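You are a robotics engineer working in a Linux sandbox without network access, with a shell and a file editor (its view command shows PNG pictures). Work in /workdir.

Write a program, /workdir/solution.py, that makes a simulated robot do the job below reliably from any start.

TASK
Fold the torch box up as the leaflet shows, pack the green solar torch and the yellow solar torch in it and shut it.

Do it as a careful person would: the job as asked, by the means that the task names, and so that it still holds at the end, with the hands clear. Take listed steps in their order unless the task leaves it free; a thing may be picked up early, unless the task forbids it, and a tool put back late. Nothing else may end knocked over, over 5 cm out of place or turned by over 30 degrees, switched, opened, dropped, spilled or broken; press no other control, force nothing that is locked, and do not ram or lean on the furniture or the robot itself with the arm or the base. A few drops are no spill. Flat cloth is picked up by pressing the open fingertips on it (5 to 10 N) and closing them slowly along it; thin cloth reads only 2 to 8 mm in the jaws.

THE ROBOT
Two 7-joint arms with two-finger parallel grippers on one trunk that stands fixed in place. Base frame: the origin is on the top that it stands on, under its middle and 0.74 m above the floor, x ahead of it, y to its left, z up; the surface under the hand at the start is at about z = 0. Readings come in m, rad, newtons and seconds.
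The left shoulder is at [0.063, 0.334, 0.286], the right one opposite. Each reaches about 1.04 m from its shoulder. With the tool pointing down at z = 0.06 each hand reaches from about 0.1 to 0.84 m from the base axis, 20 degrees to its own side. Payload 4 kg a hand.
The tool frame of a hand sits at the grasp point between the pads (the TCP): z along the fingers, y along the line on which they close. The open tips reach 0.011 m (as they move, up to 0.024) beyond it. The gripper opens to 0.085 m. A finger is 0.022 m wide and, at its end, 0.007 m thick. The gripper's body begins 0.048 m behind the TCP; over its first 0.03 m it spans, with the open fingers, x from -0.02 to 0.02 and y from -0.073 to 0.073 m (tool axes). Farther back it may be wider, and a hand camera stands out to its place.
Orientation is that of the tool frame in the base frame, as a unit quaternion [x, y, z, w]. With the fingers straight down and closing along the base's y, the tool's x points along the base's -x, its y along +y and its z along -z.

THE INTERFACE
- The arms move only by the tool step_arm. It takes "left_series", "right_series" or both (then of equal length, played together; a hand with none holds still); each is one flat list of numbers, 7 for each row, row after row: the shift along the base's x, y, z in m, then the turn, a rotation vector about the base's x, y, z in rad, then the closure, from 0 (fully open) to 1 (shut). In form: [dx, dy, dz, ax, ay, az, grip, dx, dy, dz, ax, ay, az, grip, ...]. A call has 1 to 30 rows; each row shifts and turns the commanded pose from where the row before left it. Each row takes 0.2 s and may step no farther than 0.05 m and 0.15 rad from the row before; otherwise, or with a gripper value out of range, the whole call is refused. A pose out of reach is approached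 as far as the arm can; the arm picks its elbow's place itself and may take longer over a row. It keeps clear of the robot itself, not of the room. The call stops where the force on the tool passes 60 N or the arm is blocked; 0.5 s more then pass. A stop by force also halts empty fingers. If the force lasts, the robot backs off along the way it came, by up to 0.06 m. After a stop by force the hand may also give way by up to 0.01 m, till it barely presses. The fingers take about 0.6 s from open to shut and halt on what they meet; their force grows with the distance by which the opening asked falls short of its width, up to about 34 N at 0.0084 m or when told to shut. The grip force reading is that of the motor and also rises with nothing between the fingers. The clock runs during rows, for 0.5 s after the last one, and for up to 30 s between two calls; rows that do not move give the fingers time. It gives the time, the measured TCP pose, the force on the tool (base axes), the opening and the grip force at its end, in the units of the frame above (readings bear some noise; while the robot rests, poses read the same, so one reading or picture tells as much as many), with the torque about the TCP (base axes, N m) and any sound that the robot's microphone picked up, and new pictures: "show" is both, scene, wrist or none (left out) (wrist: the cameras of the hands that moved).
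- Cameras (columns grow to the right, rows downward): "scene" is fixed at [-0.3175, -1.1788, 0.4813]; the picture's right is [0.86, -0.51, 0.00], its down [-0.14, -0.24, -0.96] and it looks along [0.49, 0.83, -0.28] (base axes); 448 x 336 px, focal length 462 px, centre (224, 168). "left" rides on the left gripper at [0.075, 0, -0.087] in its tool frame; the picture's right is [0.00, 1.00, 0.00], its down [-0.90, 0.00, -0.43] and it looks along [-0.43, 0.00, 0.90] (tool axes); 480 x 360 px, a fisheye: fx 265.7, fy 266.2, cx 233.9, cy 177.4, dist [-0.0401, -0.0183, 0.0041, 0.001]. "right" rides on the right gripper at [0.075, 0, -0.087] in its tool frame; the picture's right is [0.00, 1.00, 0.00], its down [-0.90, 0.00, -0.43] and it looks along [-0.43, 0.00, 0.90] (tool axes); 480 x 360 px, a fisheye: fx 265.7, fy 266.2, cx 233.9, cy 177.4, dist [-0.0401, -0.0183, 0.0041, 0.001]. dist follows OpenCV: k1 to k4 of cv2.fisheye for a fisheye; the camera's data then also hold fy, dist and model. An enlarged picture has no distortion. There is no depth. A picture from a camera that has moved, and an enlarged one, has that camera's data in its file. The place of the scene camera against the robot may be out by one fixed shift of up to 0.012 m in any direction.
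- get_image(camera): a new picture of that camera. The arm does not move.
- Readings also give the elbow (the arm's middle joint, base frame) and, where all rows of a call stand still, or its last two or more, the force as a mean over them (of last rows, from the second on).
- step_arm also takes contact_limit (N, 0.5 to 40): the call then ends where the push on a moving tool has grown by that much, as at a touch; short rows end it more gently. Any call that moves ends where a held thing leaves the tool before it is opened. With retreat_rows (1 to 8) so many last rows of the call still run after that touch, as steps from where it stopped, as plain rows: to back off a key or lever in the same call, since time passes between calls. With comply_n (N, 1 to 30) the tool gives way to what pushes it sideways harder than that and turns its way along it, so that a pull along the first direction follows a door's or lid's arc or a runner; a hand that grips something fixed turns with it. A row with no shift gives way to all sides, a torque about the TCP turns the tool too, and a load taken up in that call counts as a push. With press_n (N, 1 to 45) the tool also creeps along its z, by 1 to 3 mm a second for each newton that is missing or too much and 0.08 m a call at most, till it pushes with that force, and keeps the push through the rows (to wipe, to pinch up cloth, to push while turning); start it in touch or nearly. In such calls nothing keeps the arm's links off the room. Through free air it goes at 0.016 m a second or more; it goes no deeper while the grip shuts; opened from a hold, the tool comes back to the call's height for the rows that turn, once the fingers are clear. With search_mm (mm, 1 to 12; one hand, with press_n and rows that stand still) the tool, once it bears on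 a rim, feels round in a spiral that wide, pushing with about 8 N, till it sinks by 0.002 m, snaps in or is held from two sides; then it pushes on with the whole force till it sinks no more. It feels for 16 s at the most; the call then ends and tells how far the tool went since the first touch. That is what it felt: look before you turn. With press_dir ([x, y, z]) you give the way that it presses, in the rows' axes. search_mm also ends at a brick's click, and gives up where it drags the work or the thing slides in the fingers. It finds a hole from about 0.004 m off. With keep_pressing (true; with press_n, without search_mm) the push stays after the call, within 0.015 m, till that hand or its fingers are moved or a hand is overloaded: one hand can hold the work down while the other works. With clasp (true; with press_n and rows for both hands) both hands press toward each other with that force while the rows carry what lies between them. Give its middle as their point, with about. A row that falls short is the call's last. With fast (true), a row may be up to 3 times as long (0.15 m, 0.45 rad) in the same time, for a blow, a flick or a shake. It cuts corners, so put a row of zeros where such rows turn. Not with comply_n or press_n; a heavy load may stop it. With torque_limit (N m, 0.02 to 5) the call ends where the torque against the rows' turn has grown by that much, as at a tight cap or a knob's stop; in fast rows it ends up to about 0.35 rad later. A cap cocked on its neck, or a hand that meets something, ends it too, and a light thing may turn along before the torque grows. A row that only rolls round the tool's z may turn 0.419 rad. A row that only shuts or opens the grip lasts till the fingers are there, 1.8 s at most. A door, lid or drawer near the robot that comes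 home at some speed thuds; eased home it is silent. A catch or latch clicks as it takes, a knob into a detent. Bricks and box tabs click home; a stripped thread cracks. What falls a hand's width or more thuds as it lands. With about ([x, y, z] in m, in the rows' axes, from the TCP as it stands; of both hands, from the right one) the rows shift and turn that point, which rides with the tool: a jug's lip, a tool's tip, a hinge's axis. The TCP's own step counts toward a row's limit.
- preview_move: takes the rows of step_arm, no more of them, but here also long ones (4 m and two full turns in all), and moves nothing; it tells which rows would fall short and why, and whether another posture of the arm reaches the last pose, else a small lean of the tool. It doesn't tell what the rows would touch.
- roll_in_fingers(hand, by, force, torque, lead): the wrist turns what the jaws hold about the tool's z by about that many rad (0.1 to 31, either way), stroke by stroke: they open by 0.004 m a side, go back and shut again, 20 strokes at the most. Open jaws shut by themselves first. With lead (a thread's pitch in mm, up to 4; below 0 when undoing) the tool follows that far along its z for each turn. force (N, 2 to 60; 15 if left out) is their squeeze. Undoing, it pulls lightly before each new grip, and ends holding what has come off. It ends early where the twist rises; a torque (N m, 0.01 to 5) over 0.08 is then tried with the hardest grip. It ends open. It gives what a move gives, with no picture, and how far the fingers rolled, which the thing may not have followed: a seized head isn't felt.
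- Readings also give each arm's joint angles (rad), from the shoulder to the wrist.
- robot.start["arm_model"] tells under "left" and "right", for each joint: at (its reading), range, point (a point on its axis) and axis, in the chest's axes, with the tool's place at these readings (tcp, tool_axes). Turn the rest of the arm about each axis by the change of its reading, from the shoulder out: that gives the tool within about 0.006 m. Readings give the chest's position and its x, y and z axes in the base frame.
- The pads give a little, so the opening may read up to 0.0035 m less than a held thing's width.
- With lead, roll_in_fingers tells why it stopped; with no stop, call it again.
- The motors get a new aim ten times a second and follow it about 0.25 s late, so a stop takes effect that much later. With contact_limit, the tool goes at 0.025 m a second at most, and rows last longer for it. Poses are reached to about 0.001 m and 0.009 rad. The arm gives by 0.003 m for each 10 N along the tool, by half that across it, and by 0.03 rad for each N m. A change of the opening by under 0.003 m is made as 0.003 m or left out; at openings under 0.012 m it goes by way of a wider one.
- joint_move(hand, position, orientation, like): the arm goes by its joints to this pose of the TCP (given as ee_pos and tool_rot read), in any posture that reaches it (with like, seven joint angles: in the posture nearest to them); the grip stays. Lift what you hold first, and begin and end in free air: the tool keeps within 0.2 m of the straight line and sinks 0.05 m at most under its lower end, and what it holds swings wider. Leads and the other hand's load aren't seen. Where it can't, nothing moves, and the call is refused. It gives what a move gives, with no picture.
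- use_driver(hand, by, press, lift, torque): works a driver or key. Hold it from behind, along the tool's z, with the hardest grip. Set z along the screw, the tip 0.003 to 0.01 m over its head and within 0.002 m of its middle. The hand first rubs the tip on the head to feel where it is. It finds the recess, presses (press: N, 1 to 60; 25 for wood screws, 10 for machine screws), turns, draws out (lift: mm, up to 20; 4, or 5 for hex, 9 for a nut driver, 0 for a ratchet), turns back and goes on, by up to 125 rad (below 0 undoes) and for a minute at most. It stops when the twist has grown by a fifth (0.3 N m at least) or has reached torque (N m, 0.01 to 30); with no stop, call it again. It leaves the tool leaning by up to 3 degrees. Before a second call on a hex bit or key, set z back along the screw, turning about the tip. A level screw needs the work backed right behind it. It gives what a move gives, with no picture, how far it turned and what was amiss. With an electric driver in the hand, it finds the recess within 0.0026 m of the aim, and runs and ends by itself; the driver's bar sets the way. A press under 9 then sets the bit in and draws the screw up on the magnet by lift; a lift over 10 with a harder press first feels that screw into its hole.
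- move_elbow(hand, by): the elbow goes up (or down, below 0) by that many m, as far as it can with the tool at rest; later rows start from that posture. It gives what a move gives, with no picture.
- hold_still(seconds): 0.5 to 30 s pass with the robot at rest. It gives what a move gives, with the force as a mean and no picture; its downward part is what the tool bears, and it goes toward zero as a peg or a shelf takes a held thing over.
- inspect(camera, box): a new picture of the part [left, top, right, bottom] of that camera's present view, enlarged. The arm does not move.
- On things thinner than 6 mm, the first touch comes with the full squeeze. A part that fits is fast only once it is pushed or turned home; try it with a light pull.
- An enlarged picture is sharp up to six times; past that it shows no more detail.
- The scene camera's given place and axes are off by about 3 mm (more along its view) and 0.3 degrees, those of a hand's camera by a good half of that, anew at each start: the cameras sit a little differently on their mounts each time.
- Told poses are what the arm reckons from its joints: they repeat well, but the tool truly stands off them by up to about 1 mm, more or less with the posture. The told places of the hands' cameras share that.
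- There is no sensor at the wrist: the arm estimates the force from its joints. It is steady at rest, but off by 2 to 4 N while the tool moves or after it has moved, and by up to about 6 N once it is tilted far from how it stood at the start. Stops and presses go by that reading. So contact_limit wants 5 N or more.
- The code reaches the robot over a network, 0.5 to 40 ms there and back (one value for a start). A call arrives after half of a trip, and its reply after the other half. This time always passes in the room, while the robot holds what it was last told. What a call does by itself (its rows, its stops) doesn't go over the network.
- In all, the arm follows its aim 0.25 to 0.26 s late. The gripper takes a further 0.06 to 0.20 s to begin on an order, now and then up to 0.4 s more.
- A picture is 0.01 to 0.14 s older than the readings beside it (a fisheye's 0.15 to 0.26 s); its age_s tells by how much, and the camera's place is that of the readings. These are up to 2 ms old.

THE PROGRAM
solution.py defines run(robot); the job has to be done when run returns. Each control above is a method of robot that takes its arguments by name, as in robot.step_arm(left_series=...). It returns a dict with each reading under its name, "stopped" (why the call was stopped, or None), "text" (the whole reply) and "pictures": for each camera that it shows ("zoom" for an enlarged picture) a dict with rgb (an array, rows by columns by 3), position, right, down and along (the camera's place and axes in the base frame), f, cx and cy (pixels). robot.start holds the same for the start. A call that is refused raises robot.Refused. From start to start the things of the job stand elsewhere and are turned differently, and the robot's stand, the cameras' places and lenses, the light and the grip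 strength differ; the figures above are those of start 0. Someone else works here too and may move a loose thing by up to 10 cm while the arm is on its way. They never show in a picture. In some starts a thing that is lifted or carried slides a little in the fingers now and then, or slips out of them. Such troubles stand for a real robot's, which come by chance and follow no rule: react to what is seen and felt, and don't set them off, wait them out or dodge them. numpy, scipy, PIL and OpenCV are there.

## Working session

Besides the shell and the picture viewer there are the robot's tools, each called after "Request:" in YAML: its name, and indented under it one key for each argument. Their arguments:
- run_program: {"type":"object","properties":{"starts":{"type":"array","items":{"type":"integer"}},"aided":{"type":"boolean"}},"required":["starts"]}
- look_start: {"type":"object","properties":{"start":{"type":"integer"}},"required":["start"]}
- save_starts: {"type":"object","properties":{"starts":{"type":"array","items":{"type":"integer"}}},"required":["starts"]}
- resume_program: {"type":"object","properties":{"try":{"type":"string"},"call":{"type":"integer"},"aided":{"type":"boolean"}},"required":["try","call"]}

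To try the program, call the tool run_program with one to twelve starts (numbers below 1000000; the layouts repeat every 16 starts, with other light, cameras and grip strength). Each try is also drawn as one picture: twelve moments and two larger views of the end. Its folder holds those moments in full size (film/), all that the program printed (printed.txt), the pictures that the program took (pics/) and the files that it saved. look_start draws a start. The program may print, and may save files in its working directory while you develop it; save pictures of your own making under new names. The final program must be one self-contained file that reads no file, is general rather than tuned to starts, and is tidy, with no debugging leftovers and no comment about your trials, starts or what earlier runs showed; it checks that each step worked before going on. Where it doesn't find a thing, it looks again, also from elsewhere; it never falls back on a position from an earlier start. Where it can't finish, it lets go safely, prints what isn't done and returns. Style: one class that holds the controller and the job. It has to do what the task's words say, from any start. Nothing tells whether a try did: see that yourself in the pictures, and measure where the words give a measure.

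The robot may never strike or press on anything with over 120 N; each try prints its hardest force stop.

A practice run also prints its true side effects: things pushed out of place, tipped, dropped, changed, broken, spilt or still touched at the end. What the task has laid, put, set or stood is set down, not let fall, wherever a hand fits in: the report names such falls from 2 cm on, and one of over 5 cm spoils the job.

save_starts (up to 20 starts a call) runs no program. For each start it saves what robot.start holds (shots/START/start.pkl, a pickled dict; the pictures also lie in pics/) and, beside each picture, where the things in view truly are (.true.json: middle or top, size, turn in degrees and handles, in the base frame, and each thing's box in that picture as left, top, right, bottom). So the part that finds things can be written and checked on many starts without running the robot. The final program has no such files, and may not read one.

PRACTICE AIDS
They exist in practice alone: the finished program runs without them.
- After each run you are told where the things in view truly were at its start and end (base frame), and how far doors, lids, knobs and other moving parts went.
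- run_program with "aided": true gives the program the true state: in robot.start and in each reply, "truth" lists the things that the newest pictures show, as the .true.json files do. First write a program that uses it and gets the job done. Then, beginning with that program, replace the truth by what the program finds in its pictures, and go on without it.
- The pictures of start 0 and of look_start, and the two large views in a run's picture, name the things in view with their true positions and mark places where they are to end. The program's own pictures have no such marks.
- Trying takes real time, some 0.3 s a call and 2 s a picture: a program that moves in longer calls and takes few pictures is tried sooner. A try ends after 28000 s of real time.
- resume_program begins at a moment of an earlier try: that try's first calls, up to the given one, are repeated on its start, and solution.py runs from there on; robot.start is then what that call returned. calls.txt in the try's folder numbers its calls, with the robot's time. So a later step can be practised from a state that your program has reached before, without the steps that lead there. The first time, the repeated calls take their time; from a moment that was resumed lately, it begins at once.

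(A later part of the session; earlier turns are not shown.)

```bash
cd /workdir; cat src/d_plan.py
```

```text
    # ------------------------------------------------------------------ planning a step

    @property
    def across(self):
        return heading(self.box["yaw"])

    @property
    def along(self):
        return heading(self.box["yaw"] + 90)

    @property
    def far(self):
        """The sign of u on the side that is away from the robot."""
        return 1 if self.across[0] > 0 else -1

    def at(self, u, v, z=0.0):
        return place(self.box) + u * self.across + v * self.along + z * UP

    def angle(self, panel):
        return self.box.get(panel, 0.0)

    def side_point(self, side, v, z):
        """The point at a height z over the middle of the upper part of a standing side."""
        return self.at(side * (SIDE_U + 0.054 * np.cos(np.radians(self.angle(f"{SIDES[side]} side")))), v, z)

    def things(self):
        """Points on the box and on the torches that are not in a hand."""
        lying = [torch_points(torch) for torch in self.torches if not torch.get("held")]
        return np.vstack([np.zeros((0, 3)), *lying, *([covering(card_faces(self.box))] if self.box else [])])

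    @contextlib.contextmanager
    def supposing(self, changes):
        box, self.box = self.box, {**self.box, **changes}
        try:
            yield
        finally:
            self.box = box

    def swept(self, states=()):
        """The points that the card fills as it is and in the given states, for the box at the origin."""
        card = np.vstack([covering(card_faces({**self.box, **state, **posed(np.zeros(3))})) for state in [{}, *states]])
        return card[np.unique((card / 0.006).round(), axis=0, return_index=True)[1]]

    def box_rooms(self, poses, card):
        """For each pose, what the card has to spare to the robot, to the leaflet and to tipping off the table."""
        def room(obstacle, points):
            local = (obstacle[:, :3] - poses[:, None] * [1, 1, 0]) @ spins(poses)
            return clearance(np.dstack([local, 0 * local[..., 0] + obstacle[:, 3]]), cKDTree(points))

        weight = np.array([np.vstack(card_faces({**self.box, **posed(np.zeros(3))})).mean(0), np.zeros(3)])
        return np.column_stack([room(self.fixtures(), card[card[:, 2] > 0.005]) - 0.002,
                                room(self.footprint, card * [1, 1, 0]) - 0.01,
                                self.support(carried(weight, poses)).min(1) - 0.035])

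    def passable(self, poses):
        """Which of the poses the box can be slid through: those with room, or with as much as it has now."""
        rooms = self.box_rooms(np.vstack([pose_of(self.box), poses]), self.swept())
        return (rooms[1:] > np.minimum(rooms[0], 0) - 0.002).all(1)

    def pins(self, spots):
        """The ways (cost, key) to hold the card down at one of the spots (cost, u, v)."""
        leans = [(0, UP)] + [(25, heading(self.box["yaw"] + way)) for way in range(0, 360, 45)]
        tools = [(0.0001 * lean[0], downward(heading(self.box["yaw"] + camera), *lean))
                 for camera in range(0, 360, 90) for lean in leans]
        spots = [(cost, self.at(u, v, CARD)) for cost, u, v in spots if self.support(self.at(u, v)) > 0.02]
        return [(cost + extra, (point + abs(axes[2, :2]) @ [PAD_HALF, PAD_THICK] * UP - TIP * axes[:, 2], axes, 1.0))
                for cost, point in spots for extra, axes in tools]

    def backstops(self):
        """The ways (cost, key) to stand the shut fingertips behind the upright back wall."""
        tools = [(0.0001 * abs(way - 90), downward(heading(self.box["yaw"] + camera), lean, heading(self.box["yaw"] + way)))
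                 for camera in range(0, 360, 90) for lean, way in ((20, 90), (30, 90), (40, 90), (35, 50), (35, 130))]
        return [(cost + 0.1 * abs(u), (self.at(u, END_V + 0.0025 + abs(self.along @ axes[:, :2]) @ [PAD_HALF, PAD_THICK], 0.03)
                                       - TIP * axes[:, 2], axes, 1.0)) for u in (0, -0.03, 0.03, -0.06, 0.06) for cost, axes in tools]

    def stands(self, hand, helps, card):
        """Those of the helps (cost, key) that a hand has room for, the best first."""
        if not helps:
            return []
        costs, keys = zip(*helps)
        filled, slack = self.shape(hand, keys, chained=False)
        slack = np.minimum(slack, self.shape(hand, [(p + HOVER * UP, axes, 1.0) for p, axes, _ in keys], chained=False)[1])
        slack[slack > 0] = np.minimum(slack[slack > 0], clearance(filled[slack > 0], card) + 0.01)
        order = np.argsort(costs - np.minimum(slack, AMPLE))
        return [(slack[i], costs[i], keys[i], filled[i] + BERTH) for i in order if slack[i] > SCANT]

    def share(self, strokes, helps=None, card=None, joins=0.0, chained=True, hands=HANDS):
        """The plan with the most room: a hand, one of the strokes (cost, keys, details), and one of the helps for the other.

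        The helper stays at home till the share joins of the stroke is done. card holds the points that the card will fill."""
        best, best_score, entry = None, -1.0, None
        chance = np.random.default_rng(self.attempt)
        for hand in hands:
            resting = self.shape(other(hand), [self.home(other(hand))])[0][0] + BERTH
            partners = None if helps else [(AMPLE, 0.0, None, resting)]
            for cost, keys, details in strokes:
                cost += chance.uniform(0, 0.003 * self.attempt)
                if AMPLE - cost <= best_score:
                    continue
                spread = [keys[i] for i in np.unique(np.linspace(0, len(keys) - 1, 14).round().astype(int))]
                filled, slack = self.shape(hand, [(keys[0][0] + HOVER * UP, *keys[0][1:])] + spread, chained)
                early, late = (part.reshape(-1, 4) for part in np.split(filled + BERTH, [int(joins * len(filled))]))
                slack = min(slack.min(), AMPLE, gap(resting, early) if joins else AMPLE)
                if slack <= SCANT or slack - cost <= best_score:
                    continue
                if partners is None:
                    partners = self.stands(other(hand), helps(), cKDTree(card[(card[:, 2] > 0.012) & (joins == 0)]))
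                for pin_slack, pin_cost, pin, pin_filled in partners:
                    if min(pin_slack, AMPLE) - pin_cost - cost <= best_score:
                        break
                    room = min(slack, pin_slack, gap(pin_filled, late))
                    if room > SCANT and room - pin_cost - cost > best_score:
                        best = Plan(room, hand, details, pin, np.vstack([early, late, pin_filled]))
                        best_score, entry = room - pin_cost - cost, keys[int(joins * len(keys))]
        if best and helps:
            (first, waits), (second, comes) = [(other(best.hand), best.pin), (best.hand, entry)][::-1 if joins else 1]
            if self.route(second, self.home(second), comes, self.shape(first, [waits])[0][0]) is None:
                return self.share(strokes, helps, card, joins, chained, [hand for hand in hands if hand != best.hand])
        return best

    def station(self, favourite):
        """The pose square to the robot at a given x, and shifted by a given amount the way that the lid points."""
        way = np.sign(self.along[1])
        return {"x": favourite[0], "y": way * favourite[1], "yaw": 90 - 90 * way}

    def ranking(self, poses, favourite):
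        """The poses' order: first those that are near the favourite station and need little turning."""
        x, y, yaw = (grid_steps(poses, pose_of(self.station(favourite))) * GRID).T
        return np.argsort(np.hypot(x, 0.6 * y) + 0.002 * np.minimum(yaw, 36) + 0.0005 * abs(wrap(poses[:, 2] - self.box["yaw"])))

    def places(self, favourite):
        poses = pose_of(self.station(favourite)) + np.mgrid[-0.3:0.07:0.015, -0.42:0.43:0.03, -180:180:12].reshape(3, -1).T
        return poses[self.ranking(poses, favourite)]

    def handles(self):
        """The ways to take a standing side, clear of the head of a packed torch: the side, v and the camera's way."""
        return [(side, v, facing) for side, v, facing in itertools.product(SIDES, (0, -0.045, 0.045), (1, -1))
                if self.angle(f"{SIDES[side]} side") > 42
                and not any(abs(v - lying) < 0.042 and side * heading(spin)[0] > 0 for lying, spin in self.packed)]

    def dragging_stroke(self, handle, poses):
        side, v, facing = handle
        outward, angle = np.array([side, 0, 0]), self.angle(f"{SIDES[side]} side")
        point = [side * SIDE_U, v, 0] + (WALL - 0.024 + TIP) * raised(outward, angle)
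        tool = downward(np.array([0, facing, 0]), 90 - angle, outward)
        return [(position, axes, 0.55) for position, axes in zip(carried(point[None], poses)[:, 0], spins(poses) @ tool)]

    def plan_slide(self, poses, strokes):
        """A way to slide the box through the poses by one of the strokes (cost, keys, step), or None."""
        plan = self.share(strokes)
        if plan and self.passable(poses).all():
            trail = specks(np.vstack(carried(self.swept()[::2], poses)))
            return plan._replace(stroke=(plan.stroke, poses), filled=np.vstack([plan.filled, trail]))
        return None

    def plan_drag(self, poses):
        return self.plan_slide(poses, [(0.05 * abs(handle[1]), self.dragging_stroke(handle, poses), functools.partial(self.drag, handle))
                                       for handle in self.handles()])

    def plan_pushes(self, favourite):
        """The ways to slide the flat blank by a fingertip at its rim. It turns as a sheet does that rubs all over."""
        plans, middle = [], self.at(0, 0.06)
        for (u, v, way), side, skew, length in itertools.product(RIM, SIDES, (0, 25, -25), (0.025, 0.05, 0.08)):
            point, inward = self.at(side * u, v), heading(self.box["yaw"] + 90 + side * (way - 90))
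            shifts = np.linspace(0, length, 5)[:, None] * (turn(UP, skew) @ inward)
            turns = np.degrees(np.cross(point - middle, shifts)[:, 2]) / (0.16 ** 2 + (point - middle) @ (point - middle))
            poses = np.array([point + shift + turn(UP, by) @ (place(self.box) - point) + (self.box["yaw"] + by) * UP
                              for shift, by in zip(shifts, turns)])
            tips = point + np.vstack([-0.01 * inward, shifts]) - 0.0015 * UP
            options = [[self.leading(tip, inward, facing * inward) for tip in tips] for facing in (1, -1)]
            if self.support(tips).min() > 0.012:
                plans.append(self.plan_slide(poses, [(0.0, keys, functools.partial(self.push, keys)) for keys in options]))
        plans = [plan for plan in plans if plan]
        return [plans[i] for i in self.ranking(np.reshape([plan.stroke[1][-1] for plan in plans], (-1, 3)), favourite)]

    def drag_map(self):
        """A grid of poses round that of the box, and for each hand and handle the least effort of dragging it there."""
        cells = np.mgrid[-14:15, -18:19, -15:15]
        poses = pose_of(self.box) + GRID * cells.reshape(3, -1).T
        passable = (poses[:, 0] < 0.42) & (abs(poses[:, 1]) < 0.4)
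        passable[passable] = self.passable(poses[passable])
        free = np.tile(passable, (2 * len(self.handles()), 1))
        for row, (hand, handle) in zip(free, itertools.product(HANDS, self.handles())):
            row[passable] = self.shape(hand, self.dragging_stroke(handle, poses[passable]), chained=False)[1] > 0.008
        free = free.reshape(-1, *cells[0].shape)
        efforts, before = np.where(free & ~cells.any(0), 0, np.inf), None
        while not np.array_equal(efforts, before):
            stepped = minimum_filter(efforts, (1, 3, 3, 3), mode=("nearest", "nearest", "nearest", "wrap")) + 1
            efforts, before = np.where(free, np.minimum(np.minimum(efforts, stepped), efforts.min(0) + REGRASP), np.inf), efforts
        return poses, efforts.reshape(len(efforts), -1)

    def detour(self, goal, poses, efforts):
        """The legs, each a row of poses, along which a drag map leads to the goal; none if it does not."""
        def cheapest(effort, beside):
            effort = effort + 0.01 * np.linalg.norm(grid_steps(poses, pose_of(self.box)), axis=1)
            return np.where(grid_steps(poses, beside).max(1) < 1.01, effort, np.inf)

        ends = cheapest(efforts.min(0) + 2 * grid_steps(poses, goal).max(1), goal)
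        if np.isinf(ends.min()):
            return []
        cell = ends.argmin()
        way, legs = efforts[:, cell].argmin(), [[poses[cell], goal]]
        while efforts[way, cell] > 0:
            if efforts[way, cell] == efforts[:, cell].min() + REGRASP:
                way = efforts[:, cell].argmin()
                legs.insert(0, [poses[cell]])
            cell = cheapest(efforts[way], poses[cell]).argmin()
            legs[0].insert(0, poses[cell])
        return [np.array(leg) for leg in legs]

    def plan_drags(self, goal, drag_map):
        """One straight drag to the goal, or else several round what is in the way; none if neither will do."""
        here = pose_of(self.box)
        drags = [self.plan_drag(np.linspace(here, [*goal[:2], here[2] + wrap(goal[2] - here[2])], 14))]
        if not all(drags):
            drags = [self.plan_drag(leg) for leg in self.detour(goal, *drag_map())]
        return drags if all(drags) else []

    def prepare(self, strokes, helps, states, favourite, joins=0.0):
        """Plan a step in which the card goes through the states; first move the box and the torches if need be."""
        def plans_at(poses):
            for pose in poses[(self.box_rooms(poses, card[card[:, 2] > 0.005]) > 0).all(1)]:
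                with self.supposing(posed(pose)):
                    points = carried(card, pose[None])[0]
                    found = self.share(strokes(), helps, points, joins)
                if found:
                    yield found._replace(filled=np.vstack([found.filled, specks(points)])), pose

        wanted = 0.012
        for _ in range(8):
            card, slides, drag_map = self.swept(states), [], functools.cache(self.drag_map)
            plan, _ = next(plans_at(pose_of(self.box)[None]), (None, None))
            if self.handles() and not (plan and plan.room > wanted):
                patience = 25
                for option, pose in plans_at(self.places(favourite)):
                    if option.room > (plan.room + 0.003 if plan else 0) and (drags := self.plan_drags(pose, drag_map)):
                        plan, slides = option, drags
                    patience -= plan is not None
                    if plan and plan.room > 0.016 or not patience:
                        break
            elif not plan:
                pushes = self.plan_pushes(favourite)
                slides = ([push for push in pushes if any(option.room > 0.008 for option, _ in plans_at(push.stroke[1][-1:]))] + pushes)[:1]
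            if not plan and not slides:
                raise Trouble("there is no place where the hands can do this")
            filled = np.vstack([part.filled for part in (plan, *slides) if part])
            filled = filled[filled[:, 2] - filled[:, 3] < 0.08]
            blocking = [torch for torch in self.torches if clearance(filled, cKDTree(torch_points(torch))) < 0.012]
            if not blocking and not slides:
                return plan
            for torch in blocking:
                self.park(torch, filled)
            for _, hand, (step, poses), _, _ in slides:
                if grid_steps(poses[:1], pose_of(self.box)).max() < 0.75:
                    step(hand, poses)
                    wanted = SCANT
        raise Trouble("the box does not stay where it is put")
```

```bash
cd /workdir; sed -n 1,330p src/e_steps.py
```

```text
    # ------------------------------------------------------------------ handling the card

    def approach(self, hand, key, grip):
        """Bring a hand to hover over a key while the other one is at home."""
        self.go_home(other(hand))
        self.travel(hand, key[0] + HOVER * UP, key[1], grip)
        self.check_box(self.view(hand))

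    def pin(self, plan, wanted=0.008):
        """Hold the card down with the shut fingertips of the hand that does not fold; its lag tells how hard."""
        hand = other(plan.hand)
        self.approach(hand, plan.pin, 1.0)
        self.lower(hand, (plan.pin[0] + 0.006 * UP, None))
        lag = -0.005
        for _ in range(4):
            self.shift(hand, (lag - wanted) * UP, step=0.004)
            lag = self.pose(hand)[0][2] - self.aim[hand][0][2]
            if lag > wanted - 0.0014:
                return
        raise Trouble("the card is not pinned")

    def unpin(self, plan):
        self.shift(other(plan.hand), 0.025 * UP, step=0.012)

    def nip(self, hand, key):
        self.lower(hand, key[:2])
        self.take_hold(hand, "card", 0.75, 0.9, 1.0)

    def drag(self, handle, hand, poses):
        """Take a side between the fingers and slide the box through the poses."""
        first, *keys = self.dragging_stroke(handle, np.vstack([pose_of(self.box), poses]))
        self.approach(hand, (first[0] - HOVER * (first[1][:, 2] + UP), first[1]), 0.55)
        self.nip(hand, first)
        self.outcomes = [posed(pose) for pose in poses[::-1]]
        self.move(hand, [(p + 0.001 * UP, axes) for p, axes, _ in keys] + [keys[-1][:2]], step=0.015, swing=0.05)
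        self.box, self.outcomes = {**self.box, **posed(poses[-1])}, [{}]
        self.release(hand, 0.65)
        self.shift(hand, -0.05 * keys[-1][1][:, 2], step=0.02)
        self.see_box()

    def push(self, keys, hand, poses):
        """Slide the flat blank through the poses, with a fingertip that runs on the table."""
        self.approach(hand, keys[0], 1.0)
        self.lower(hand, (keys[0][0] + 0.008 * UP, None))
        self.outcomes = [posed(poses[-1])]
        self.move(hand, keys + shifted(keys[-1:], keys[0][0] - keys[1][0]), step=0.005)
        self.box, self.outcomes = {**self.box, **posed(poses[-1])}, [{}]
        self.shift(hand, 0.04 * UP, step=0.02)
        self.see_box()

    @staticmethod
    def leading(point, inward, camera):
        """The key that puts the leading edge of the shut fingertips at the point."""
        axes = downward(camera)
        return point - axes @ [np.sign(camera @ inward) * PAD_HALF, 0, TIP], axes, 1.0

    def prying_stroke(self, hinge, outward, length, camera, angle=38):
        """Push on the edge of a flat panel, carry it a little way up by friction and let it go.

        None if the finger would catch the table's edge instead."""
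        def key(degrees, radius):
            return self.leading(hinge + radius * raised(outward, degrees) - depth * UP, -outward, camera)

        margin = self.support(hinge + length * outward)
        if -0.012 < margin < 0.018:
            return None
        depth = 0.0015 if margin > 0 else 0.003
        return ([key(0, length + 0.008)], [key(a, length - 0.003) for a in np.linspace(0, angle, 9)],
                [key(angle, length + 0.012), key(0.7 * angle, length + 0.012), key(14, length + 0.012)])

    def pry_up(self, hand, approach, lift, release, bite):
        """Play a prying stroke, fitted to where the edge stops the finger and by a bite beyond. Returns the edge's offset."""
        inward = unit(lift[0][0] - approach[-1][0])
        self.travel(hand, approach[0][0] + 0.01 * UP, *approach[0][1:])
        self.move(hand, approach, step=0.006)
        reached = -np.inf
        for extra in np.arange(-0.003, 0.0085, 0.0016):
            self.move(hand, [(lift[0][0] + extra * inward, None)], step=0.003)
            before, reached = reached, (self.pose(hand)[0] - lift[0][0]) @ inward
            if extra - reached > (0.0028 if reached - before < 0.0008 else 0.006):
                break
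        else:
            raise Trouble("the finger does not feel the edge of the card")
        offset = (reached + 0.003) * inward
        self.move(hand, shifted(lift, offset + bite * inward), step=0.008)
        self.wait(3)
        self.move(hand, shifted(release, offset), step=0.015)
        return offset

    def get_under(self, plan, pry, keys, lifted, bite=0.0):
        """Bring the finger under a panel, prying that up unless it is lifted already. Returns the keys, fitted to its edge."""
        if not lifted:
            return shifted(keys, self.pry_up(plan.hand, *pry, bite + 0.0003 * self.attempt))
        self.travel(plan.hand, keys[0][0] + 0.01 * UP, *keys[0][1:])
        return keys

    def folding_stroke(self, hinge, outward, length, angle, camera):
        """Come under the lifted edge, walk the panel upright, then fold it over by its back."""
        points = [hinge + (length + 0.01) * outward + 0.003 * UP]
        for a in [*np.arange(16, 90, 7.0), *np.arange(90, angle, 10.0), angle]:
            back = hinge + CARD / 2 * raised(outward, a - 90)
            points.append(back + length * raised(outward, a) - 0.001 * outward - (0.015 + back[2]) * UP if a < 90
                          else back + (length - 0.016) * raised(outward, a) + CARD / 2 * UP)
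        return [self.leading(point, -outward, camera) for point in points]

    def fold_over(self, panel, hinges, way, length, spots, favourite, angle, outcome):
        """Crease a panel that lies on the table so far that it springs back to where it is wanted.

        hinges are (cost, u, v) on its crease; way is the direction in u and v in which it lies."""
        def strokes():
            outward, found = way[0] * self.across + way[1] * self.along, []
            for (cost, u, v), facing in itertools.product(hinges, (1, -1)):
                pry = self.prying_stroke(self.at(u, v), outward, length, facing * outward)
                fold = self.folding_stroke(self.at(u, v), outward, length, angle, facing * outward)
                found += [(cost, sum(pry, []) + fold, (pry, fold, outward))] if pry else []
            return found

        plan = self.prepare(strokes, lambda: self.pins(spots), [{panel: a} for a in np.linspace(0, angle, 13)], favourite)
        hand, (pry, fold, outward) = plan.hand, plan.stroke
        self.pin(plan)
        self.outcomes = [outcome] + [{panel: a} for a in (1, 20, 35, 50, 65, 78, 104)]
        fold = self.get_under(plan, pry, fold, self.angle(panel) > 18)
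        self.move(hand, fold, step=0.01)
        self.wait(7)
        back = fold[:-int(angle / 20) - 2:-1]
        self.move(hand, back + [(back[-1][0] + 0.015 * outward, None)], step=0.015)
        self.shift(hand, 0.04 * UP)
        self.unpin(plan)
        self.see_box(0.04 + 0.75 * hinges[0][2])

    # ------------------------------------------------------------------ the leaflet's steps

    def raise_side(self, side):
        name = SIDES[side]
        hinges = [(0.02 * abs(v), side * SIDE_U, v) for v in (0, -0.035, 0.035, -0.068, 0.068)]
        spots = [(0.02 * abs(v) + 0.02 * abs(u), -side * u, v) for u in (0.0, 0.025, 0.05, -0.015) for v in (0, -0.06, 0.06)]
        self.fold_over(f"{name} side", hinges, (side, 0), WALL, spots, TRAY_STATION, 163 if self.angle(f"{name} side") > 70 else 160,
                       {f"{name} side": 92, f"{name} front ear": -30, f"{name} back ear": -30})

    def fold_ear(self, side, end):
        """Take an ear between the fingers and turn it about its crease into the box.

        A loose box turns along, which leaves the ear short of square: near the table's edge and on a second go it is pinned."""
        def strokes():
            hinge = self.side_point(side, end * EAR_V, 0.046 + TIP)
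            ways = [np.cos(a) * end * self.along - np.sin(a) * side * self.across
                    for a in np.radians(np.linspace(self.angle(ear), 153, 21))]
            options = [[(hinge + 0.042 * way, downward(facing * way), 0.55 if way is ways[0] else 1.0) for way in ways]
                       for facing in (1, -1)]
            return [(0.0, keys, keys) for keys in options]

        ear = f"{SIDES[side]} {ENDS[end]} ear"
        spots = [(0.0, u, v) for u in (0, -0.06, 0.06) for v in (-0.2, -0.12, 0.12, 0.2, 0.28)]
        pinned = self.angle(ear) > 45 or min(self.support(place(box)) for box in (self.box, self.station(TRAY_STATION))) < 0.07
        plan = self.prepare(strokes, (lambda: self.pins(spots)) if pinned else None, [{ear: a} for a in range(0, 150, 30)], TRAY_STATION)
        hand, keys, yaw = plan.hand, plan.stroke, self.box["yaw"]
        if pinned:
            self.pin(plan, 0.004)
            self.travel(hand, keys[0][0] + HOVER * UP, *keys[0][1:])
        else:
            self.approach(hand, keys[0], 0.55)
        self.nip(hand, keys[0])
        self.outcomes = [{ear: a} for a in (87, -30, -10, 10)]
        self.move(hand, keys[1:])
        self.wait(7)
        self.move(hand, keys[:2 if self.angle(ear) > 45 else 12:-1])
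        self.release(hand, 0.75)
        self.shift(hand, 0.04 * UP, step=0.02)
        if pinned:
            self.unpin(plan)
        self.see_box()
        if self.angle(ear) > 45:
            self.box[ear] = max(90 - 1.15 * abs(wrap(self.box["yaw"] - yaw)), 60)

    def front_point(self, u, root, roll, reach):
        """A point on the outer face of the inner wall, for given angles of the front wall and of the roll."""
        def way(degrees):
            return raised(-self.along, degrees)

        return (self.at(u, -END_V, CARD / 2) + WALL * way(root) + 0.005 * way(root + roll / 2)
                + reach * way(root + roll) + CARD / 2 * way(root + roll - 90))

    def front_stroke(self, u, first, second, sway):
        """Lift the far edge of the inner wall, push the front wall upright, then roll the wall over."""
        def swayed(axes, part=1.0):
            return turn(np.cross(UP, self.far * self.across), sway * part) @ axes

        def nose(point, lean=0.0, under=0.0):
            axes = swayed(downward(first * self.along, lean, -self.along), (lean / 30) ** 2)
            return point - axes @ [first * PAD_HALF, 0, TIP - under], axes, 1.0

        def fork(point, lean, opening, offset):
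            axes = swayed(downward(second * self.across, lean, -self.along))
            ahead = np.sign(axes[:, 1] @ self.along) * axes[:, 1]
            return point - offset * ahead - tip_reach(opening) * axes[:, 2], axes, 1 - opening / OPENING

        pry = self.prying_stroke(self.at(u, -END_V), -self.along, FRONT, first * self.along, 52)
        lift = [nose(self.at(u, -END_V - FRONT - 0.01, 0.005))]
        lift += [nose(self.front_point(u, root, roll, 0.063), lean, under) for root, roll, lean, under in
                 ((12, 2, 5, 0.023), (17, 6, 18, 0.022), (22, 10, 30, 0.023), (28, 14, 30, 0.026), (35, 16, 30, 0.028))]
        lift += [nose(self.front_point(u, root, 18, 0.037), 30) for root in (45, 55, 65, 75, 85, 90)]
        roll = [fork(self.front_point(u, 90, roll, 0.037), 30, opening, opening / 2 + PAD_THICK)
                for roll, opening in ((30, 0), (35, 0.02), (45, 0.045), (58, 0.045), (70, 0.045))]
        roll += [fork(self.at(u, -END_V - CARD / 2, z), lean, opening, -opening / 2) for z, lean, opening in
                 ((0.054, 30, 0.045), (0.052, 15, 0.045), (0.046, 0, 0.045), (0.032, 0, 0.04),
                  (0.024, 0, 0.032), (0.02, 0, 0.026), (0.021, 0, 0.02), (0.023, 0, 0.012))]
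        if self.angle("inner wall") > 40:
            return [], [], [fork(self.at(u, -END_V - out, z), 30, 0.07, -0.035) for out, z in ((0.06, 0.04), (0.002, 0.05))] + roll[5:]
        return pry, lift, roll

    def lock_tabs(self, hand):
        """Close the fingers lightly on the double wall, easing it up, then push it down till its tabs click."""
        for inward, opening in ((0.0025, 0.003), (0.0, 0.003), (0.0, 0.0), (0.0, 0.0)):
            if self.width(hand) > 0.009:
                self.move(hand, [(self.aim[hand][0] + 0.002 * UP - inward * self.along, None, 1 - opening / OPENING)], rest=2)
        for opening in (0.003,) * 6 + (0.0015,) * 2:
            if not self.clicks and self.width(hand) < 0.009:
                self.move(hand, [(self.aim[hand][0] - 0.003 * UP, None, 1 - opening / OPENING)], step=0.002, rest=1)
        self.set_grip(hand, 0.7)

    def roll_front_wall(self):
        def strokes():
            found = []
            for u, first, second, sway in itertools.product((0, 0.02, -0.02), (1, -1), (1, -1), (0, 12)):
                pry, lift, roll = self.front_stroke(u, first, second, sway)
                if pry is not None:
                    found.append((0.05 * abs(u) + 0.0004 * sway, sum(pry, []) + lift + roll, (pry, lift, roll)))
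            return found

        def state(root, roll):
            return {"front wall": root, "wall top": roll / 2, "inner wall": roll / 2}

        spots = [(0.02 * v, u, v) for u in (0, -0.03, 0.03) for v in (0.02, 0.04, 0.055)]
        states = [state(a, 0) for a in range(15, 90, 15)] + [state(90, a) for a in range(30, 181, 15)]
        plan = self.prepare(strokes, lambda: self.pins(spots), states, TRAY_STATION)
        hand, (pry, lift, roll) = plan.hand, plan.stroke
        self.pin(plan)
        self.outcomes = [state(90, 180)] + [state(*pair) for pair in itertools.product((1, 15, 30, 45, 55), (0, 30, 60, 90, 110))]
        self.clicks = 0
        keys = self.get_under(plan, pry, lift + roll, self.angle("front wall") > 12, 0.0004)
        if lift:
            self.move(hand, keys[:len(lift)], step=0.008, swing=0.07)
            self.wait(3)
        self.move(hand, keys[len(lift):], step=0.012, swing=0.1, rest=1)
        self.lock_tabs(hand)
        self.shift(hand, 0.075 * UP, step=0.02)
        self.unpin(plan)
        self.see_box()

    def fold_flap(self):
        hinges = [(0.02 * abs(u), u, FLAP_V) for u in (0, -0.035, 0.035, -0.07, 0.07)]
        spots = [(0.0, u, v) for u in (0, -0.04, 0.04, -0.08, 0.08) for v in (0.17, 0.19)]
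        self.fold_over("flap", hinges, (0, 1), FLAP, spots, LID_STATION, 100, {"flap": 57})

    def fold_wing(self, side):
        wing = f"{SIDES[side]} wing"
        hinges = [(0.0, side * WING_U, v) for v in (0.228, 0.245, 0.262)]
        spots = [(0.0, -side * u, v) for u in (0, 0.03, 0.06) for v in (0.17, 0.21, 0.25)]
        self.fold_over(wing, hinges, (side, 0), WING, spots, LID_STATION, 160 if self.angle(wing) > 70 else 157, {wing: 92})

    def lid_point(self, u, angles, reach):
        """A point on the outer face of the last panel, for angles of the back wall, the lid and the flap."""
        lengths = (WALL, LID)[:len(angles) - 1] + (reach,)
        return (self.at(u, END_V, CARD / 2) + CARD / 2 * raised(self.along, sum(angles) - 90)
                + sum(length * raised(self.along, a) for length, a in zip(lengths, np.cumsum(angles))))

    def lid_strokes(self, slopes):
        """The ways (cost, u, facing, keys) to come under the end of the lid and stand the back wall up with it.

        A lid that has been bent before is pushed at its crease instead, so that its wings still clear the ears."""
        def key(angles, reach, lean, under=0.0):
            axes = turn(np.cross(UP, self.far * self.across), sway * lean / 30) @ downward(facing * self.along, lean, self.along)
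            return self.lid_point(u, angles, reach) - axes @ [-facing * PAD_HALF, 0, TIP - under], axes, 1.0

        low = [angles for angles in ((2, 9), (8, 12), (13, 14), (19, 14), (26, 14), (33, 14))
               if sum(angles) > self.angle("back wall") + self.angle("lid") - 12 or angles[0] > 15]
        for u, facing, sway, slope in itertools.product(self.far * np.array([0, 0.04, -0.04, 0.07]), (1, -1), (0, 15), slopes):
            if self.angle("lid") > 20:
                keys = [key((back, self.angle("lid")), 0.012, min(130 - 1.3 * back, 30))
                        for back in np.linspace(self.angle("back wall") - 14, 90, 8)]
                keys = shifted(keys[:1], 0.02 * self.along) + keys + [key((90, 36), 0.04, 8)]
            else:
                keys = [key(low[0], LID + 0.045, slope, 0.014)]
                keys += [key(angles, LID, slope, min(0.013 + 0.0005 * angles[0], 0.022)) for angles in low]
                keys += [key((back, 14), LID, 30, 0.022) for back in (40, 46)]
                keys += [key(angles, reach, lean) for angles, reach, lean in
                         (((54, 14), 0.135, 30), ((62, 14), 0.13, 30), ((66, 15), 0.1, 30), ((70, 16), 0.07, 30),
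                          ((80, 18), 0.07, 27), ((90, 20), 0.07, 18), ((90, 32), 0.07, 8))]
            yield 0.05 * abs(u) + 0.0003 * sway - 0.0002 * (slope - 30), u, facing, keys

    def shutting_stroke(self, u, first, second):
        """Bend the lid over; then, with one finger on it, tuck the flap in with the other and press the lid home."""
        def fork(angles, reach, offset, opening=0.08):
            return (self.lid_point(u, angles, reach) + offset * self.along + tip_reach(opening) * UP,
                    downward(second * self.across), 1 - opening / OPENING)

        over = [self.leading(self.lid_point(u, (90, lid), reach), -self.along, first * self.along)
                for lid, reach in ((42, 0.075), (52, 0.09), (60, 0.11))] + [fork((90, 62), 0.13, PAD_THICK, 0)]
        tuck = [fork(angles, reach, 0.04) for angles, reach in
                (((90, 61), 0.133), ((90, 62), LID), ((89, 62, 66), 0.018), ((89, 62, 66), 0.04), ((88, 63, 76), 0.039),
                 ((87, 64, 86), 0.038), ((86, 66, 96), 0.036), ((84, 70, 107), 0.035), ((84, 76, 105), 0.028), ((85, 80, 97), 0.021))]
        return over, tuck + [fork((87, lid), reach, -0.04) for lid, reach in ((81, 0.09), (86, 0.115), (90, 0.139), (93.5, 0.139))]

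    def tilting_stroke(self, side, facing, lean):
        """Take a standing wing between the fingers and tilt the lid up by it, about the crease of the back wall."""
        tool = downward(np.array([0, facing, 0]), lean, np.array([0, 1, 0]))
        u = WING_U + 0.047 * np.cos(np.radians(self.angle(f"{SIDES[side]} wing")))
        point = [side * u, 0.243, WING - 0.024] - TIP * tool[:, 2]
        frames = [card_frames({**self.box, "back wall": a})["lid"] for a in np.linspace(self.angle("back wall"), 50, 9)]
        return [(origin + axes @ point, axes @ tool, 1.0 if i else 0.55) for i, (axes, origin) in enumerate(frames)]

    def raise_back_wall(self):
        def strokes():
            tilts = [(0.0002 * (lean - 25), facing, self.tilting_stroke(side, facing, lean) if flat else [])
                     for side, facing, lean in itertools.product(SIDES, (1, -1), (25, 35))]
            return [(cost + extra, tilt + upright[:-1], (tilt, upright[:-1]))
                    for cost, _, facing, upright in self.lid_strokes([30]) for extra, alike, tilt in tilts if alike == facing]

        flat = self.angle("back wall") + self.angle("lid") < 14
        spots = [(0.0, u, v) for u in (0, -0.04, 0.04) for v in (-0.005, -0.02, -0.035, -0.05)]
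        states = [{"back wall": a, "lid": 14} for a in range(0, 91, 15)] + [{"back wall": 90, "lid": 22}]
        plan = self.prepare(strokes, lambda: self.pins(spots), states, LID_STATION)
        hand, (tilt, upright) = plan.hand, plan.stroke
        self.pin(plan, 0.005)
        self.outcomes = [{"back wall": back, "lid": lid} for back, lid in ((35, 7), (0, 0), (18, 1), (50, 10))]
        if tilt:
            self.travel(hand, tilt[0][0] + HOVER * UP, *tilt[0][1:])
            self.nip(hand, tilt[0])
            self.move(hand, tilt[1:], step=0.015)
            self.wait(5)
```

```bash
cd /workdir; sed -n 331,800p src/e_steps.py; cat mk.sh dev/w.py
```

```text
            self.move(hand, tilt[:2:-1], step=0.015)
            self.release(hand, 0.7)
            self.shift(hand, 0.05 * UP, step=0.02)
            self.box["back wall"] = 20
        self.travel(hand, *upright[0])
        self.move(hand, upright, step=0.015, swing=0.1)
        self.wait(7)
        self.move(hand, upright[:-12:-1], step=0.025)
        self.shift(hand, 0.05 * self.along)
        self.unpin(plan)
        self.see_box()

    def prepare_shutting(self):
        def strokes():
            found = []
            for (cost, u, first, upright), second in itertools.product(self.lid_strokes([30, 18]), (1, -1)):
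                over, tuck = self.shutting_stroke(u, first, second)
                found.append((cost, upright + over + tuck, (upright + over, tuck)))
            return found

        states = [{"back wall": a, "lid": 14} for a in (50, 70)] + [{"back wall": 90, "lid": a} for a in (20, 45, 70)]
        return self.prepare(strokes, self.backstops, states, LID_STATION, joins=0.5)

    def shut_lid(self):
        """One hand brings the lid over and tucks the flap in; the other keeps the box from sliding away from it."""
        plan = self.prepare_shutting()
        hand, (over, tuck) = plan.hand, plan.stroke
        self.approach(hand, over[0], 1.0)
        self.lower(hand, over[0])
        self.outcomes = [{"back wall": back, "lid": lid, "flap": flap} for back, lid, flap in
                         ((88, 92, 88), (88, 80, 80), (85, 65, 60), (60, 55, 60), (45, 45, 60), (39, 33, 60), (35, 8, 57))]
        self.move(hand, over, step=0.012, swing=0.1)
        self.box.update({"back wall": 90, "lid": 62})
        self.travel(other(hand), plan.pin[0] + 0.015 * self.along, *plan.pin[1:])
        self.move(other(hand), [plan.pin], step=0.005)
        if self.move(hand, tuck, step=0.008, contact_limit=16):
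            raise Trouble("the flap does not go in")
        self.wait(7)
        self.shift(hand, 0.03 * UP, step=0.005)
        self.shift(other(hand), 0.02 * self.along + 0.01 * UP, step=0.01)
        self.wait(5)
        self.see_box()

    # ------------------------------------------------------------------ the torches

    @staticmethod
    def grasp(torch, facing, lean, roll):
        """The pose that holds a torch by its body, with the wrist leaning along it and rolled round it."""
        axes, origin = torch_frame(torch)
        ahead = np.array([1.0, 0.0, 0.0])
        return origin + axes @ TORCH_GRIP + 0.0003 * abs(roll) * UP, axes @ turn(ahead, roll) @ downward(facing * ahead, lean, ahead)

    def plan_carry(self, torch, places, leans, rolls=(0,)):
        """The best way to take a torch by its body to one of the places (cost, torch)."""
        around = self.things()
        around = cKDTree(around[(around[:, 2] > 0.012) & (cKDTree(torch_points(torch)).query(around)[0] > 1e-6)])
        strokes = []
        for way in itertools.product((1, -1), leans, rolls):
            start = *self.grasp(torch, *way), 0.25
            ends = [(*self.grasp(goal, *way), 0.4) for _, goal in places]
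            filled = self.shape(HANDS[0], [start, *ends], chained=False)[0][:, ARM_BALLS:]
            camera_clear = clearance(filled[:, :3], around) > 0.004
            if (camera_clear[0] and clearance(filled[0], around) > -0.008
                    and any(self.shape(hand, [start])[1][0] > SCANT for hand in HANDS)):
                strokes += [(cost + 0.0003 * abs(way[1]) + 0.001 * abs(way[2]), [start, end], (way, goal))
                            for (cost, goal), end, clear in zip(places, ends, camera_clear[1:]) if clear]
        return self.share(sorted(strokes, key=lambda stroke: stroke[0]), chained=False)

    def carry(self, torch, plan, floor):
        hand, (way, goal) = plan.hand, plan.stroke
        position, axes = self.grasp(torch, *way)
        self.go_home(other(hand))
        self.travel(hand, position + HOVER * UP, axes, 0.15)
        views = [self.view(hand)]
        seen = fit_torch(views, torch)
        share, pixels = agreement(views, "torch", torch_faces(seen))
        if share < 0.85 or pixels < 1500 or np.linalg.norm(place(seen) - place(torch)) > 0.025:
            raise Trouble("the torch is not where it was")
        torch.update(seen)
        position, axes = self.grasp(torch, *way)
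        self.lower(hand, (position + 0.05 * UP, axes, 0.25), (position, None))
        load = (torch_points(torch)[::3] - position) @ axes
        self.take_hold(hand, (position, axes, load), 0.35, 0.5, 1.0)
        if not 0.028 < self.width(hand) < 0.05:
            raise Trouble("the torch is not between the fingers")
        torch["held"] = True
        self.shift(hand, 0.02 * UP, step=0.01)
        position, axes = self.grasp(goal, *way)
        self.travel(hand, position + LIFT * UP, axes, load=load)
        view = self.view(hand)
        self.check_box(view)
        slid = slide_in_fingers(view, goal)
        self.shift(hand, -slid, step=0.02)
        self.set_down(hand, position - slid + floor * UP)
        torch.update(goal, tilt=0.0, held=False)

    def set_down(self, hand, position):
        if self.width(hand) < 0.025:
            raise Trouble("the torch has slipped out")
        self.move(hand, [(position, None)], contact_limit=8)
        if self.pose(hand)[0][2] > position[2] + 0.02:
            raise Trouble("the torch does not go down")
        self.release(hand, 0.38)
        self.shift(hand, HOVER * UP, step=0.02)

    def park(self, torch, keep_clear=np.zeros((0, 4)), suits=bool):
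        """Lay a torch aside in a place that suits, clear of the given balls and, if it can be, of where the box is yet to go."""
        rolled = {"front wall": 90, "wall top": 90, "inner wall": 90}
        stations = [{}, self.station(TRAY_STATION), {**self.station(LID_STATION), **rolled}]
        cards = [covering(card_faces({**self.box, **station}), 3) for station in stations[::2 if self.angle("inner wall") == 90 else 1]]
        corridor = cKDTree(np.vstack([a + part * (b - a) for a, b in zip(cards, cards[1:]) for part in np.linspace(0, 1, 5)]))
        grid = np.array(list(itertools.product(np.arange(-0.2, 0.6, 0.02), np.arange(-0.8, 0.81, 0.02), range(0, 180, 45))))
        half = 0.06 * np.array([heading(yaw) for yaw in grid[:, 2]])
        middles = grid * [1, 1, 0] + 0.025 * UP
        bodies = balls(middles - half, middles + half, 0.03, 4)
        second = [torch_points(t) for t in self.torches if t is not torch]
        free = ((self.support(bodies).min(1) > 0.04) & (gap(bodies, self.fixtures()) > 0.02)
                & (clearance(bodies, cKDTree(np.vstack([*second, self.leaflet.data * [1, 1, 0]]))) > 0.04)
                & (clearance(bodies, cKDTree(np.vstack([cards[0], keep_clear[keep_clear[:, 3] == 0, :3]]))) > 0.025)
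                & (gap(bodies, np.vstack([keep_clear[keep_clear[:, 3] > 0], self.post])) > 0.02))
        reach = np.min([np.linalg.norm(middles - shoulder * [1, 1, 0], axis=1) for shoulder in self.shoulder.values()], axis=0)
        costs = (0.3 * np.maximum(0.08 - clearance(bodies, corridor), 0) + 0.2 * np.maximum(0.08 - self.support(bodies).min(1), 0)
                 + 0.3 * np.maximum(0.28 - reach, 0) + 0.1 * np.maximum(0.15 - grid[:, 0], 0)
                 + 0.015 * np.linalg.norm(middles - place(torch), axis=1))
        places = ((costs[i], posed(grid[i] + [0, 0, flip])) for i in np.flatnonzero(free)[np.argsort(costs[free])][::2]
                  for flip in (0, 180) if suits(posed(grid[i] + [0, 0, flip])))
        while batch := list(itertools.islice(places, 240)):
            if plan := self.plan_carry(torch, batch, (0, 15, -15, 30, -30), (0, 12, -12)):
                self.carry(torch, plan, 0.0)
                return self.see_box()
        raise Trouble("there is no place to lay a torch aside")

    def pack(self):
        """Lay the next torch in the box, across it; the second one goes head to tail with the first."""
        def plan_from(lying):
            places = [(0.0, posed(self.at(0, v) + [0, 0, self.box["yaw"] + spin])) for spin in turns]
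            return self.plan_carry(lying, places, (0, 15, -15))

        if not self.packed:
            self.prepare_shutting()
        torch, v, turns = self.torches[0], -0.019, (0, 180)
        for first_v, first_turn in self.packed:
            v, turns = 0.044 if first_v < 0.012 else -0.019, [180 * (abs(first_turn) < 90)]
        plan = plan_from(torch)
        if plan:
            self.carry(torch, plan, CARD)
            views = self.see_box()
            torch.update(fit_torch(views, torch))
            if agreement(views, "torch", torch_faces(torch))[0] < 0.75:
                raise Trouble("the torch does not lie where it was set down")
        if self.stowed(torch):
            self.count_packed(torch)
        elif not plan:
            self.park(torch, suits=plan_from)

    # ------------------------------------------------------------------ the job

    def let_go(self):
        """Put back what is carried, open the fingers that hold something and take both hands away."""
        for hand in sorted(HANDS, key=lambda h: -self.pose(h)[0][2]):
            self.aim[hand] = self.pose(hand)
            with contextlib.suppress(Trouble):
                if isinstance(self.holding[hand], tuple) and self.width(hand) > 0.025:
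                    position, axes, load = self.holding[hand]
                    self.travel(hand, position + LIFT * UP, axes, load=load)
                    self.set_down(hand, position)
            with contextlib.suppress(Trouble):
                if self.holding[hand] or self.width(hand) > 0.002:
                    self.holding[hand] = None
                    self.release(hand, max(1 - (self.width(hand) + 0.016) / OPENING, 0))
                if self.pose(hand)[0][2] < 0.15:
                    self.shift(hand, 0.04 * UP, step=0.01)
        for torch in self.torches:
            torch["held"] = False
        for hand in HANDS:
            try:
                self.go_home(hand)
            except Trouble:
                self.unwind(hand)

    def insist(self, what, finished, step):
        """Do a step till it is seen to be finished; after trouble, let go and look at everything anew."""
        self.wary, troubled = True, False
        for self.attempt in range(6):
            try:
                if troubled:
                    self.let_go()
                    self.see_box()
                    if self.torches:
                        self.see_torches()
                    troubled = False
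                if not finished():
                    step()
                if finished():
                    return
                troubled = self.attempt > 1
            except Trouble as trouble:
                print(f"While trying to {what}: {trouble}.")
                troubled = True
        raise Trouble(f"the robot could not {what}")

    def steps(self):
        """The job in its order: what a step is for, how to tell that it is finished, and the step."""
        def stands(panel, least):
            return lambda: self.angle(panel) >= least

        sides = self.far, -self.far
        for side in sides:
            yield f"raise the {SIDES[side]} side", stands(f"{SIDES[side]} side", 87), functools.partial(self.raise_side, side)
        for end, side in itertools.product((1, -1), sides):
            ear = f"{SIDES[side]} {ENDS[end]} ear"
            yield f"fold the {ear} in", stands(ear, 80), functools.partial(self.fold_ear, side, end)
        yield "roll the front wall into its slots", lambda: self.angle("inner wall") == 90 and self.clicks, self.roll_front_wall
        yield "crease the flap", stands("flap", 48), self.fold_flap
        for side in sides:
            yield f"crease the {SIDES[side]} wing", stands(f"{SIDES[side]} wing", 86), functools.partial(self.fold_wing, side)
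        yield "raise the back wall", lambda: self.angle("back wall") + self.angle("lid") > 30, self.raise_back_wall
        yield "pack the first torch", lambda: len(self.packed) > 0, self.pack
        yield "pack the second torch", lambda: len(self.packed) > 1, self.pack
        yield "shut the lid", lambda: self.angle("back wall") + self.angle("lid") > 172, self.shut_lid

    def work(self):
        try:
            for hand in sorted(HANDS, key=lambda h: -self.pose(h)[0][1] * self.shoulder[h][1]):
                self.unwind(hand)
            self.survey()
            for step in self.steps():
                self.insist(*step)
            print("The box is folded, packed and shut.")
        except Trouble as trouble:
            print(f"Not done: {trouble}, and the steps after that are left.")
        with contextlib.suppress(Trouble):
            self.let_go()


def run(robot):
    TorchPacker(robot).work()
#!/bin/bash
cd /workdir; cat src/*.py > main2.py; cat main2.py "$@" > solution.py
python3 -m py_compile solution.py

# ---------------------------------------------------------------- dev wrapper
import pickle, time, base64, traceback
np.set_printoptions(precision=3, suppress=True, linewidth=200)
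STATE = None
def log(*a):
    with open('log.txt', 'a') as f: print(*a, file=f)
def short(n): return ''.join(w[0] for w in n.split()) if ' ' in n else n
class Dev(TorchPacker):
    n = 0; maxf = 0
    def call(self, name, **a):
        try: r = super().call(name, **a)
        finally: self.n += 1
        if r.get('truth'):
            self.fresh = {t['name'].replace('torch box ', '').replace('lid ', ''): t for t in r['truth']}
        if name == 'step_arm':
            f = max(np.linalg.norm(self.force(h)) for h in HANDS); self.maxf = max(self.maxf, f)
            if r['stopped']: log('   [%d] stop:' % self.n, r['stopped'][:110])
        for l in r['text'].split('\n'):
            if l.startswith('heard'): log('   [%d]' % self.n, l)
            if 'out of reach' in l and name == 'step_arm': log('   [%d]' % self.n, l[:300], [(h, self.pose(h)[0], self.reading[h + '_joint angles']) for h in HANDS])
        return r
    def compare(self):
        T = getattr(self, 'fresh', {}); out = []
        if 'torch box' in T:
            b = T['torch box']; out.append('err(%.1f,%.1f,%.1f) tilt %s' % (1000 * (self.box['x'] - b['centre'][0]), 1000 * (self.box['y'] - b['centre'][1]), wrap(self.box['yaw'] - b['yaw']), b.get('tilt')))
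        last = getattr(self, 'last', {}); self.last = dict(last)
        for p in panels():
            pair = (round(self.angle(p)), round(T[p]['now']) if p in T and 'now' in T[p] else None); o = last.get(p, (0, 0))
            if abs(pair[0] - o[0]) > 1 or (pair[1] is not None and abs(pair[1] - (o[1] or 0)) > 1): out.append('%s=%s/%s' % (short(p), *pair)); self.last[p] = pair
        return '(%.3f,%.3f,%.1f) ' % (self.box['x'], self.box['y'], self.box['yaw']) + ' '.join(out)
    def see_box(self, *a):
        v = super().see_box(*a); log('  #%d see%d' % (self.n, len(v)), self.compare(), "ag %.3f st %.3f F%.0f" % (agreement(v, "card", card_faces(self.box))[0], strays(v, card_faces(self.box)) / agreement(v, "card", card_faces(self.box))[1], self.maxf)); self.maxf = 0; return v
    def survey(self):
        super().survey(); log('#%d survey' % self.n, self.compare(), 'table', np.array(list(self.table.values())), 'torches', [np.array(list(t.values())) for t in self.torches], 'leaflet', self.leaflet.data[[0, 43]][:, :2].ravel() if self.leaflet.n else None)
    def see_torches(self):
        super().see_torches(); log('  #%d torches' % self.n, [np.array([t['x'], t['y'], t['yaw']]) for t in self.torches], self.packed)
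    def pin(self, plan, *a):
        super().pin(plan, *a); h = other(plan.hand); self.pinnote = 'pin %.0fN lean %.0f' % (self.force(h)[2], np.degrees(np.arccos(-plan.pin[1][2, 2])))
        if self.force(h)[2] < 11: log('   [%d]' % self.n, self.pinnote)
    def prepare(self, *a, **k):
        p = super().prepare(*a, **k); self.note = '%s%.0f' % (p.hand[0], p.room * 1000); return p
    def take_hold(self, hand, what, *g):
        super().take_hold(hand, what, *g)
        if isinstance(what, tuple):
            T = getattr(self, 'fresh', {}); t = min((t for k, t in T.items() if 'solar torch' in k), key=lambda t: np.linalg.norm(t['centre'] - what[0]), default=None)
            log('  #%d grasp %s w=%.1f' % (self.n, hand, 1000 * self.width(hand)), what[0], t and 'local err %s' % ((what[0] - t['centre']) @ turn(UP, t['yaw'] + 90) * 1000 - [-14, 0, 5]).round(1))
    def insist(self, what, finished, step):
        if getattr(self, 'skip_to', None) and what != self.skip_to: return
        self.skip_to = None
        if finished(): return
        state = {k: v for k, v in self.__dict__.items() if k not in ('robot', 'reading', 'fresh')}; state['skip_to'] = what
        pickle.dump(state, open('state_%d.pkl' % self.n, 'wb')); n0 = self.n; self.note = ''
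        try: super().insist(what, finished, step)
        finally: log('%d-%d %s: %s tries %d t=%.0f' % (n0, self.n, what, self.note, self.attempt + 1, self.reading['time']))
        if what == globals().get('STOP'): raise Trouble('stop')
_print = print
def print(*a, **k):
    if 'file' not in k: log('!!', *a)
    _print(*a, **k)
def run(robot):
    if STATE:
        j = Dev.__new__(Dev); j.__dict__.update(pickle.loads(base64.b64decode(STATE))); j.robot, j.reading = robot, robot.start
        j.unwind = j.survey = lambda *a: None
        if globals().get('FROM'): j.skip_to = FROM
        insist = j.insist
        def first(*a):
            j.__dict__.pop('unwind', 0); j.__dict__.pop('survey', 0); j.__dict__.pop('insist', 0); insist(*a)
        j.insist = first
    else: j = Dev(robot)
    try: j.work()
    except Exception: log(traceback.format_exc()); raise
def _pry(self, hand, approach, lift, release, bite):
    move = self.move; inward = unit(lift[0][0] - approach[-1][0]); notes = []
    def m(h, keys, **k):
        r = move(h, keys, **k)
        if k.get('step') in (0.003, 0.008):
            d = (self.aim[h][0] - self.pose(h)[0]) * 1000; notes.append('%.1f' % (d @ inward) + ('/%.1f' % d[2] if not notes else ''))
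        return r
    self.move = m
    try: return TorchPacker.pry_up(self, hand, approach, lift, release, bite)
    finally: del self.move; log('   [%d] pry' % self.n, ' '.join(notes))
Dev.pry_up = _pry
def _push(self, keys, hand, poses):
    log('  #%d push' % self.n, hand, poses[0], '->', poses[-1]); TorchPacker.push(self, keys, hand, poses); log('  !! pushed', pose_of(self.box))
Dev.push = _push
def _straighten(self, hand, *a):
    q = self.reading[hand + '_joint angles']; TorchPacker.straighten(self, hand, *a)
    if abs(q[2]) > 1.2 and self.n > 10: log('   [%d] untwist' % self.n, hand, q[:3], '->', self.reading[hand + '_joint angles'][:3], a[0])
Dev.straighten = _straighten
def _raise_elbow(self, hand):
    q = self.reading[hand + '_joint angles']; TorchPacker.raise_elbow(self, hand); r = self.reading[hand + '_joint angles']
    if abs(r[2]) > 1.2: log('   [%d] twisted' % self.n, hand, q[:3], '->', r[:3], self.aim[hand][0])
Dev.raise_elbow = _raise_elbow
```

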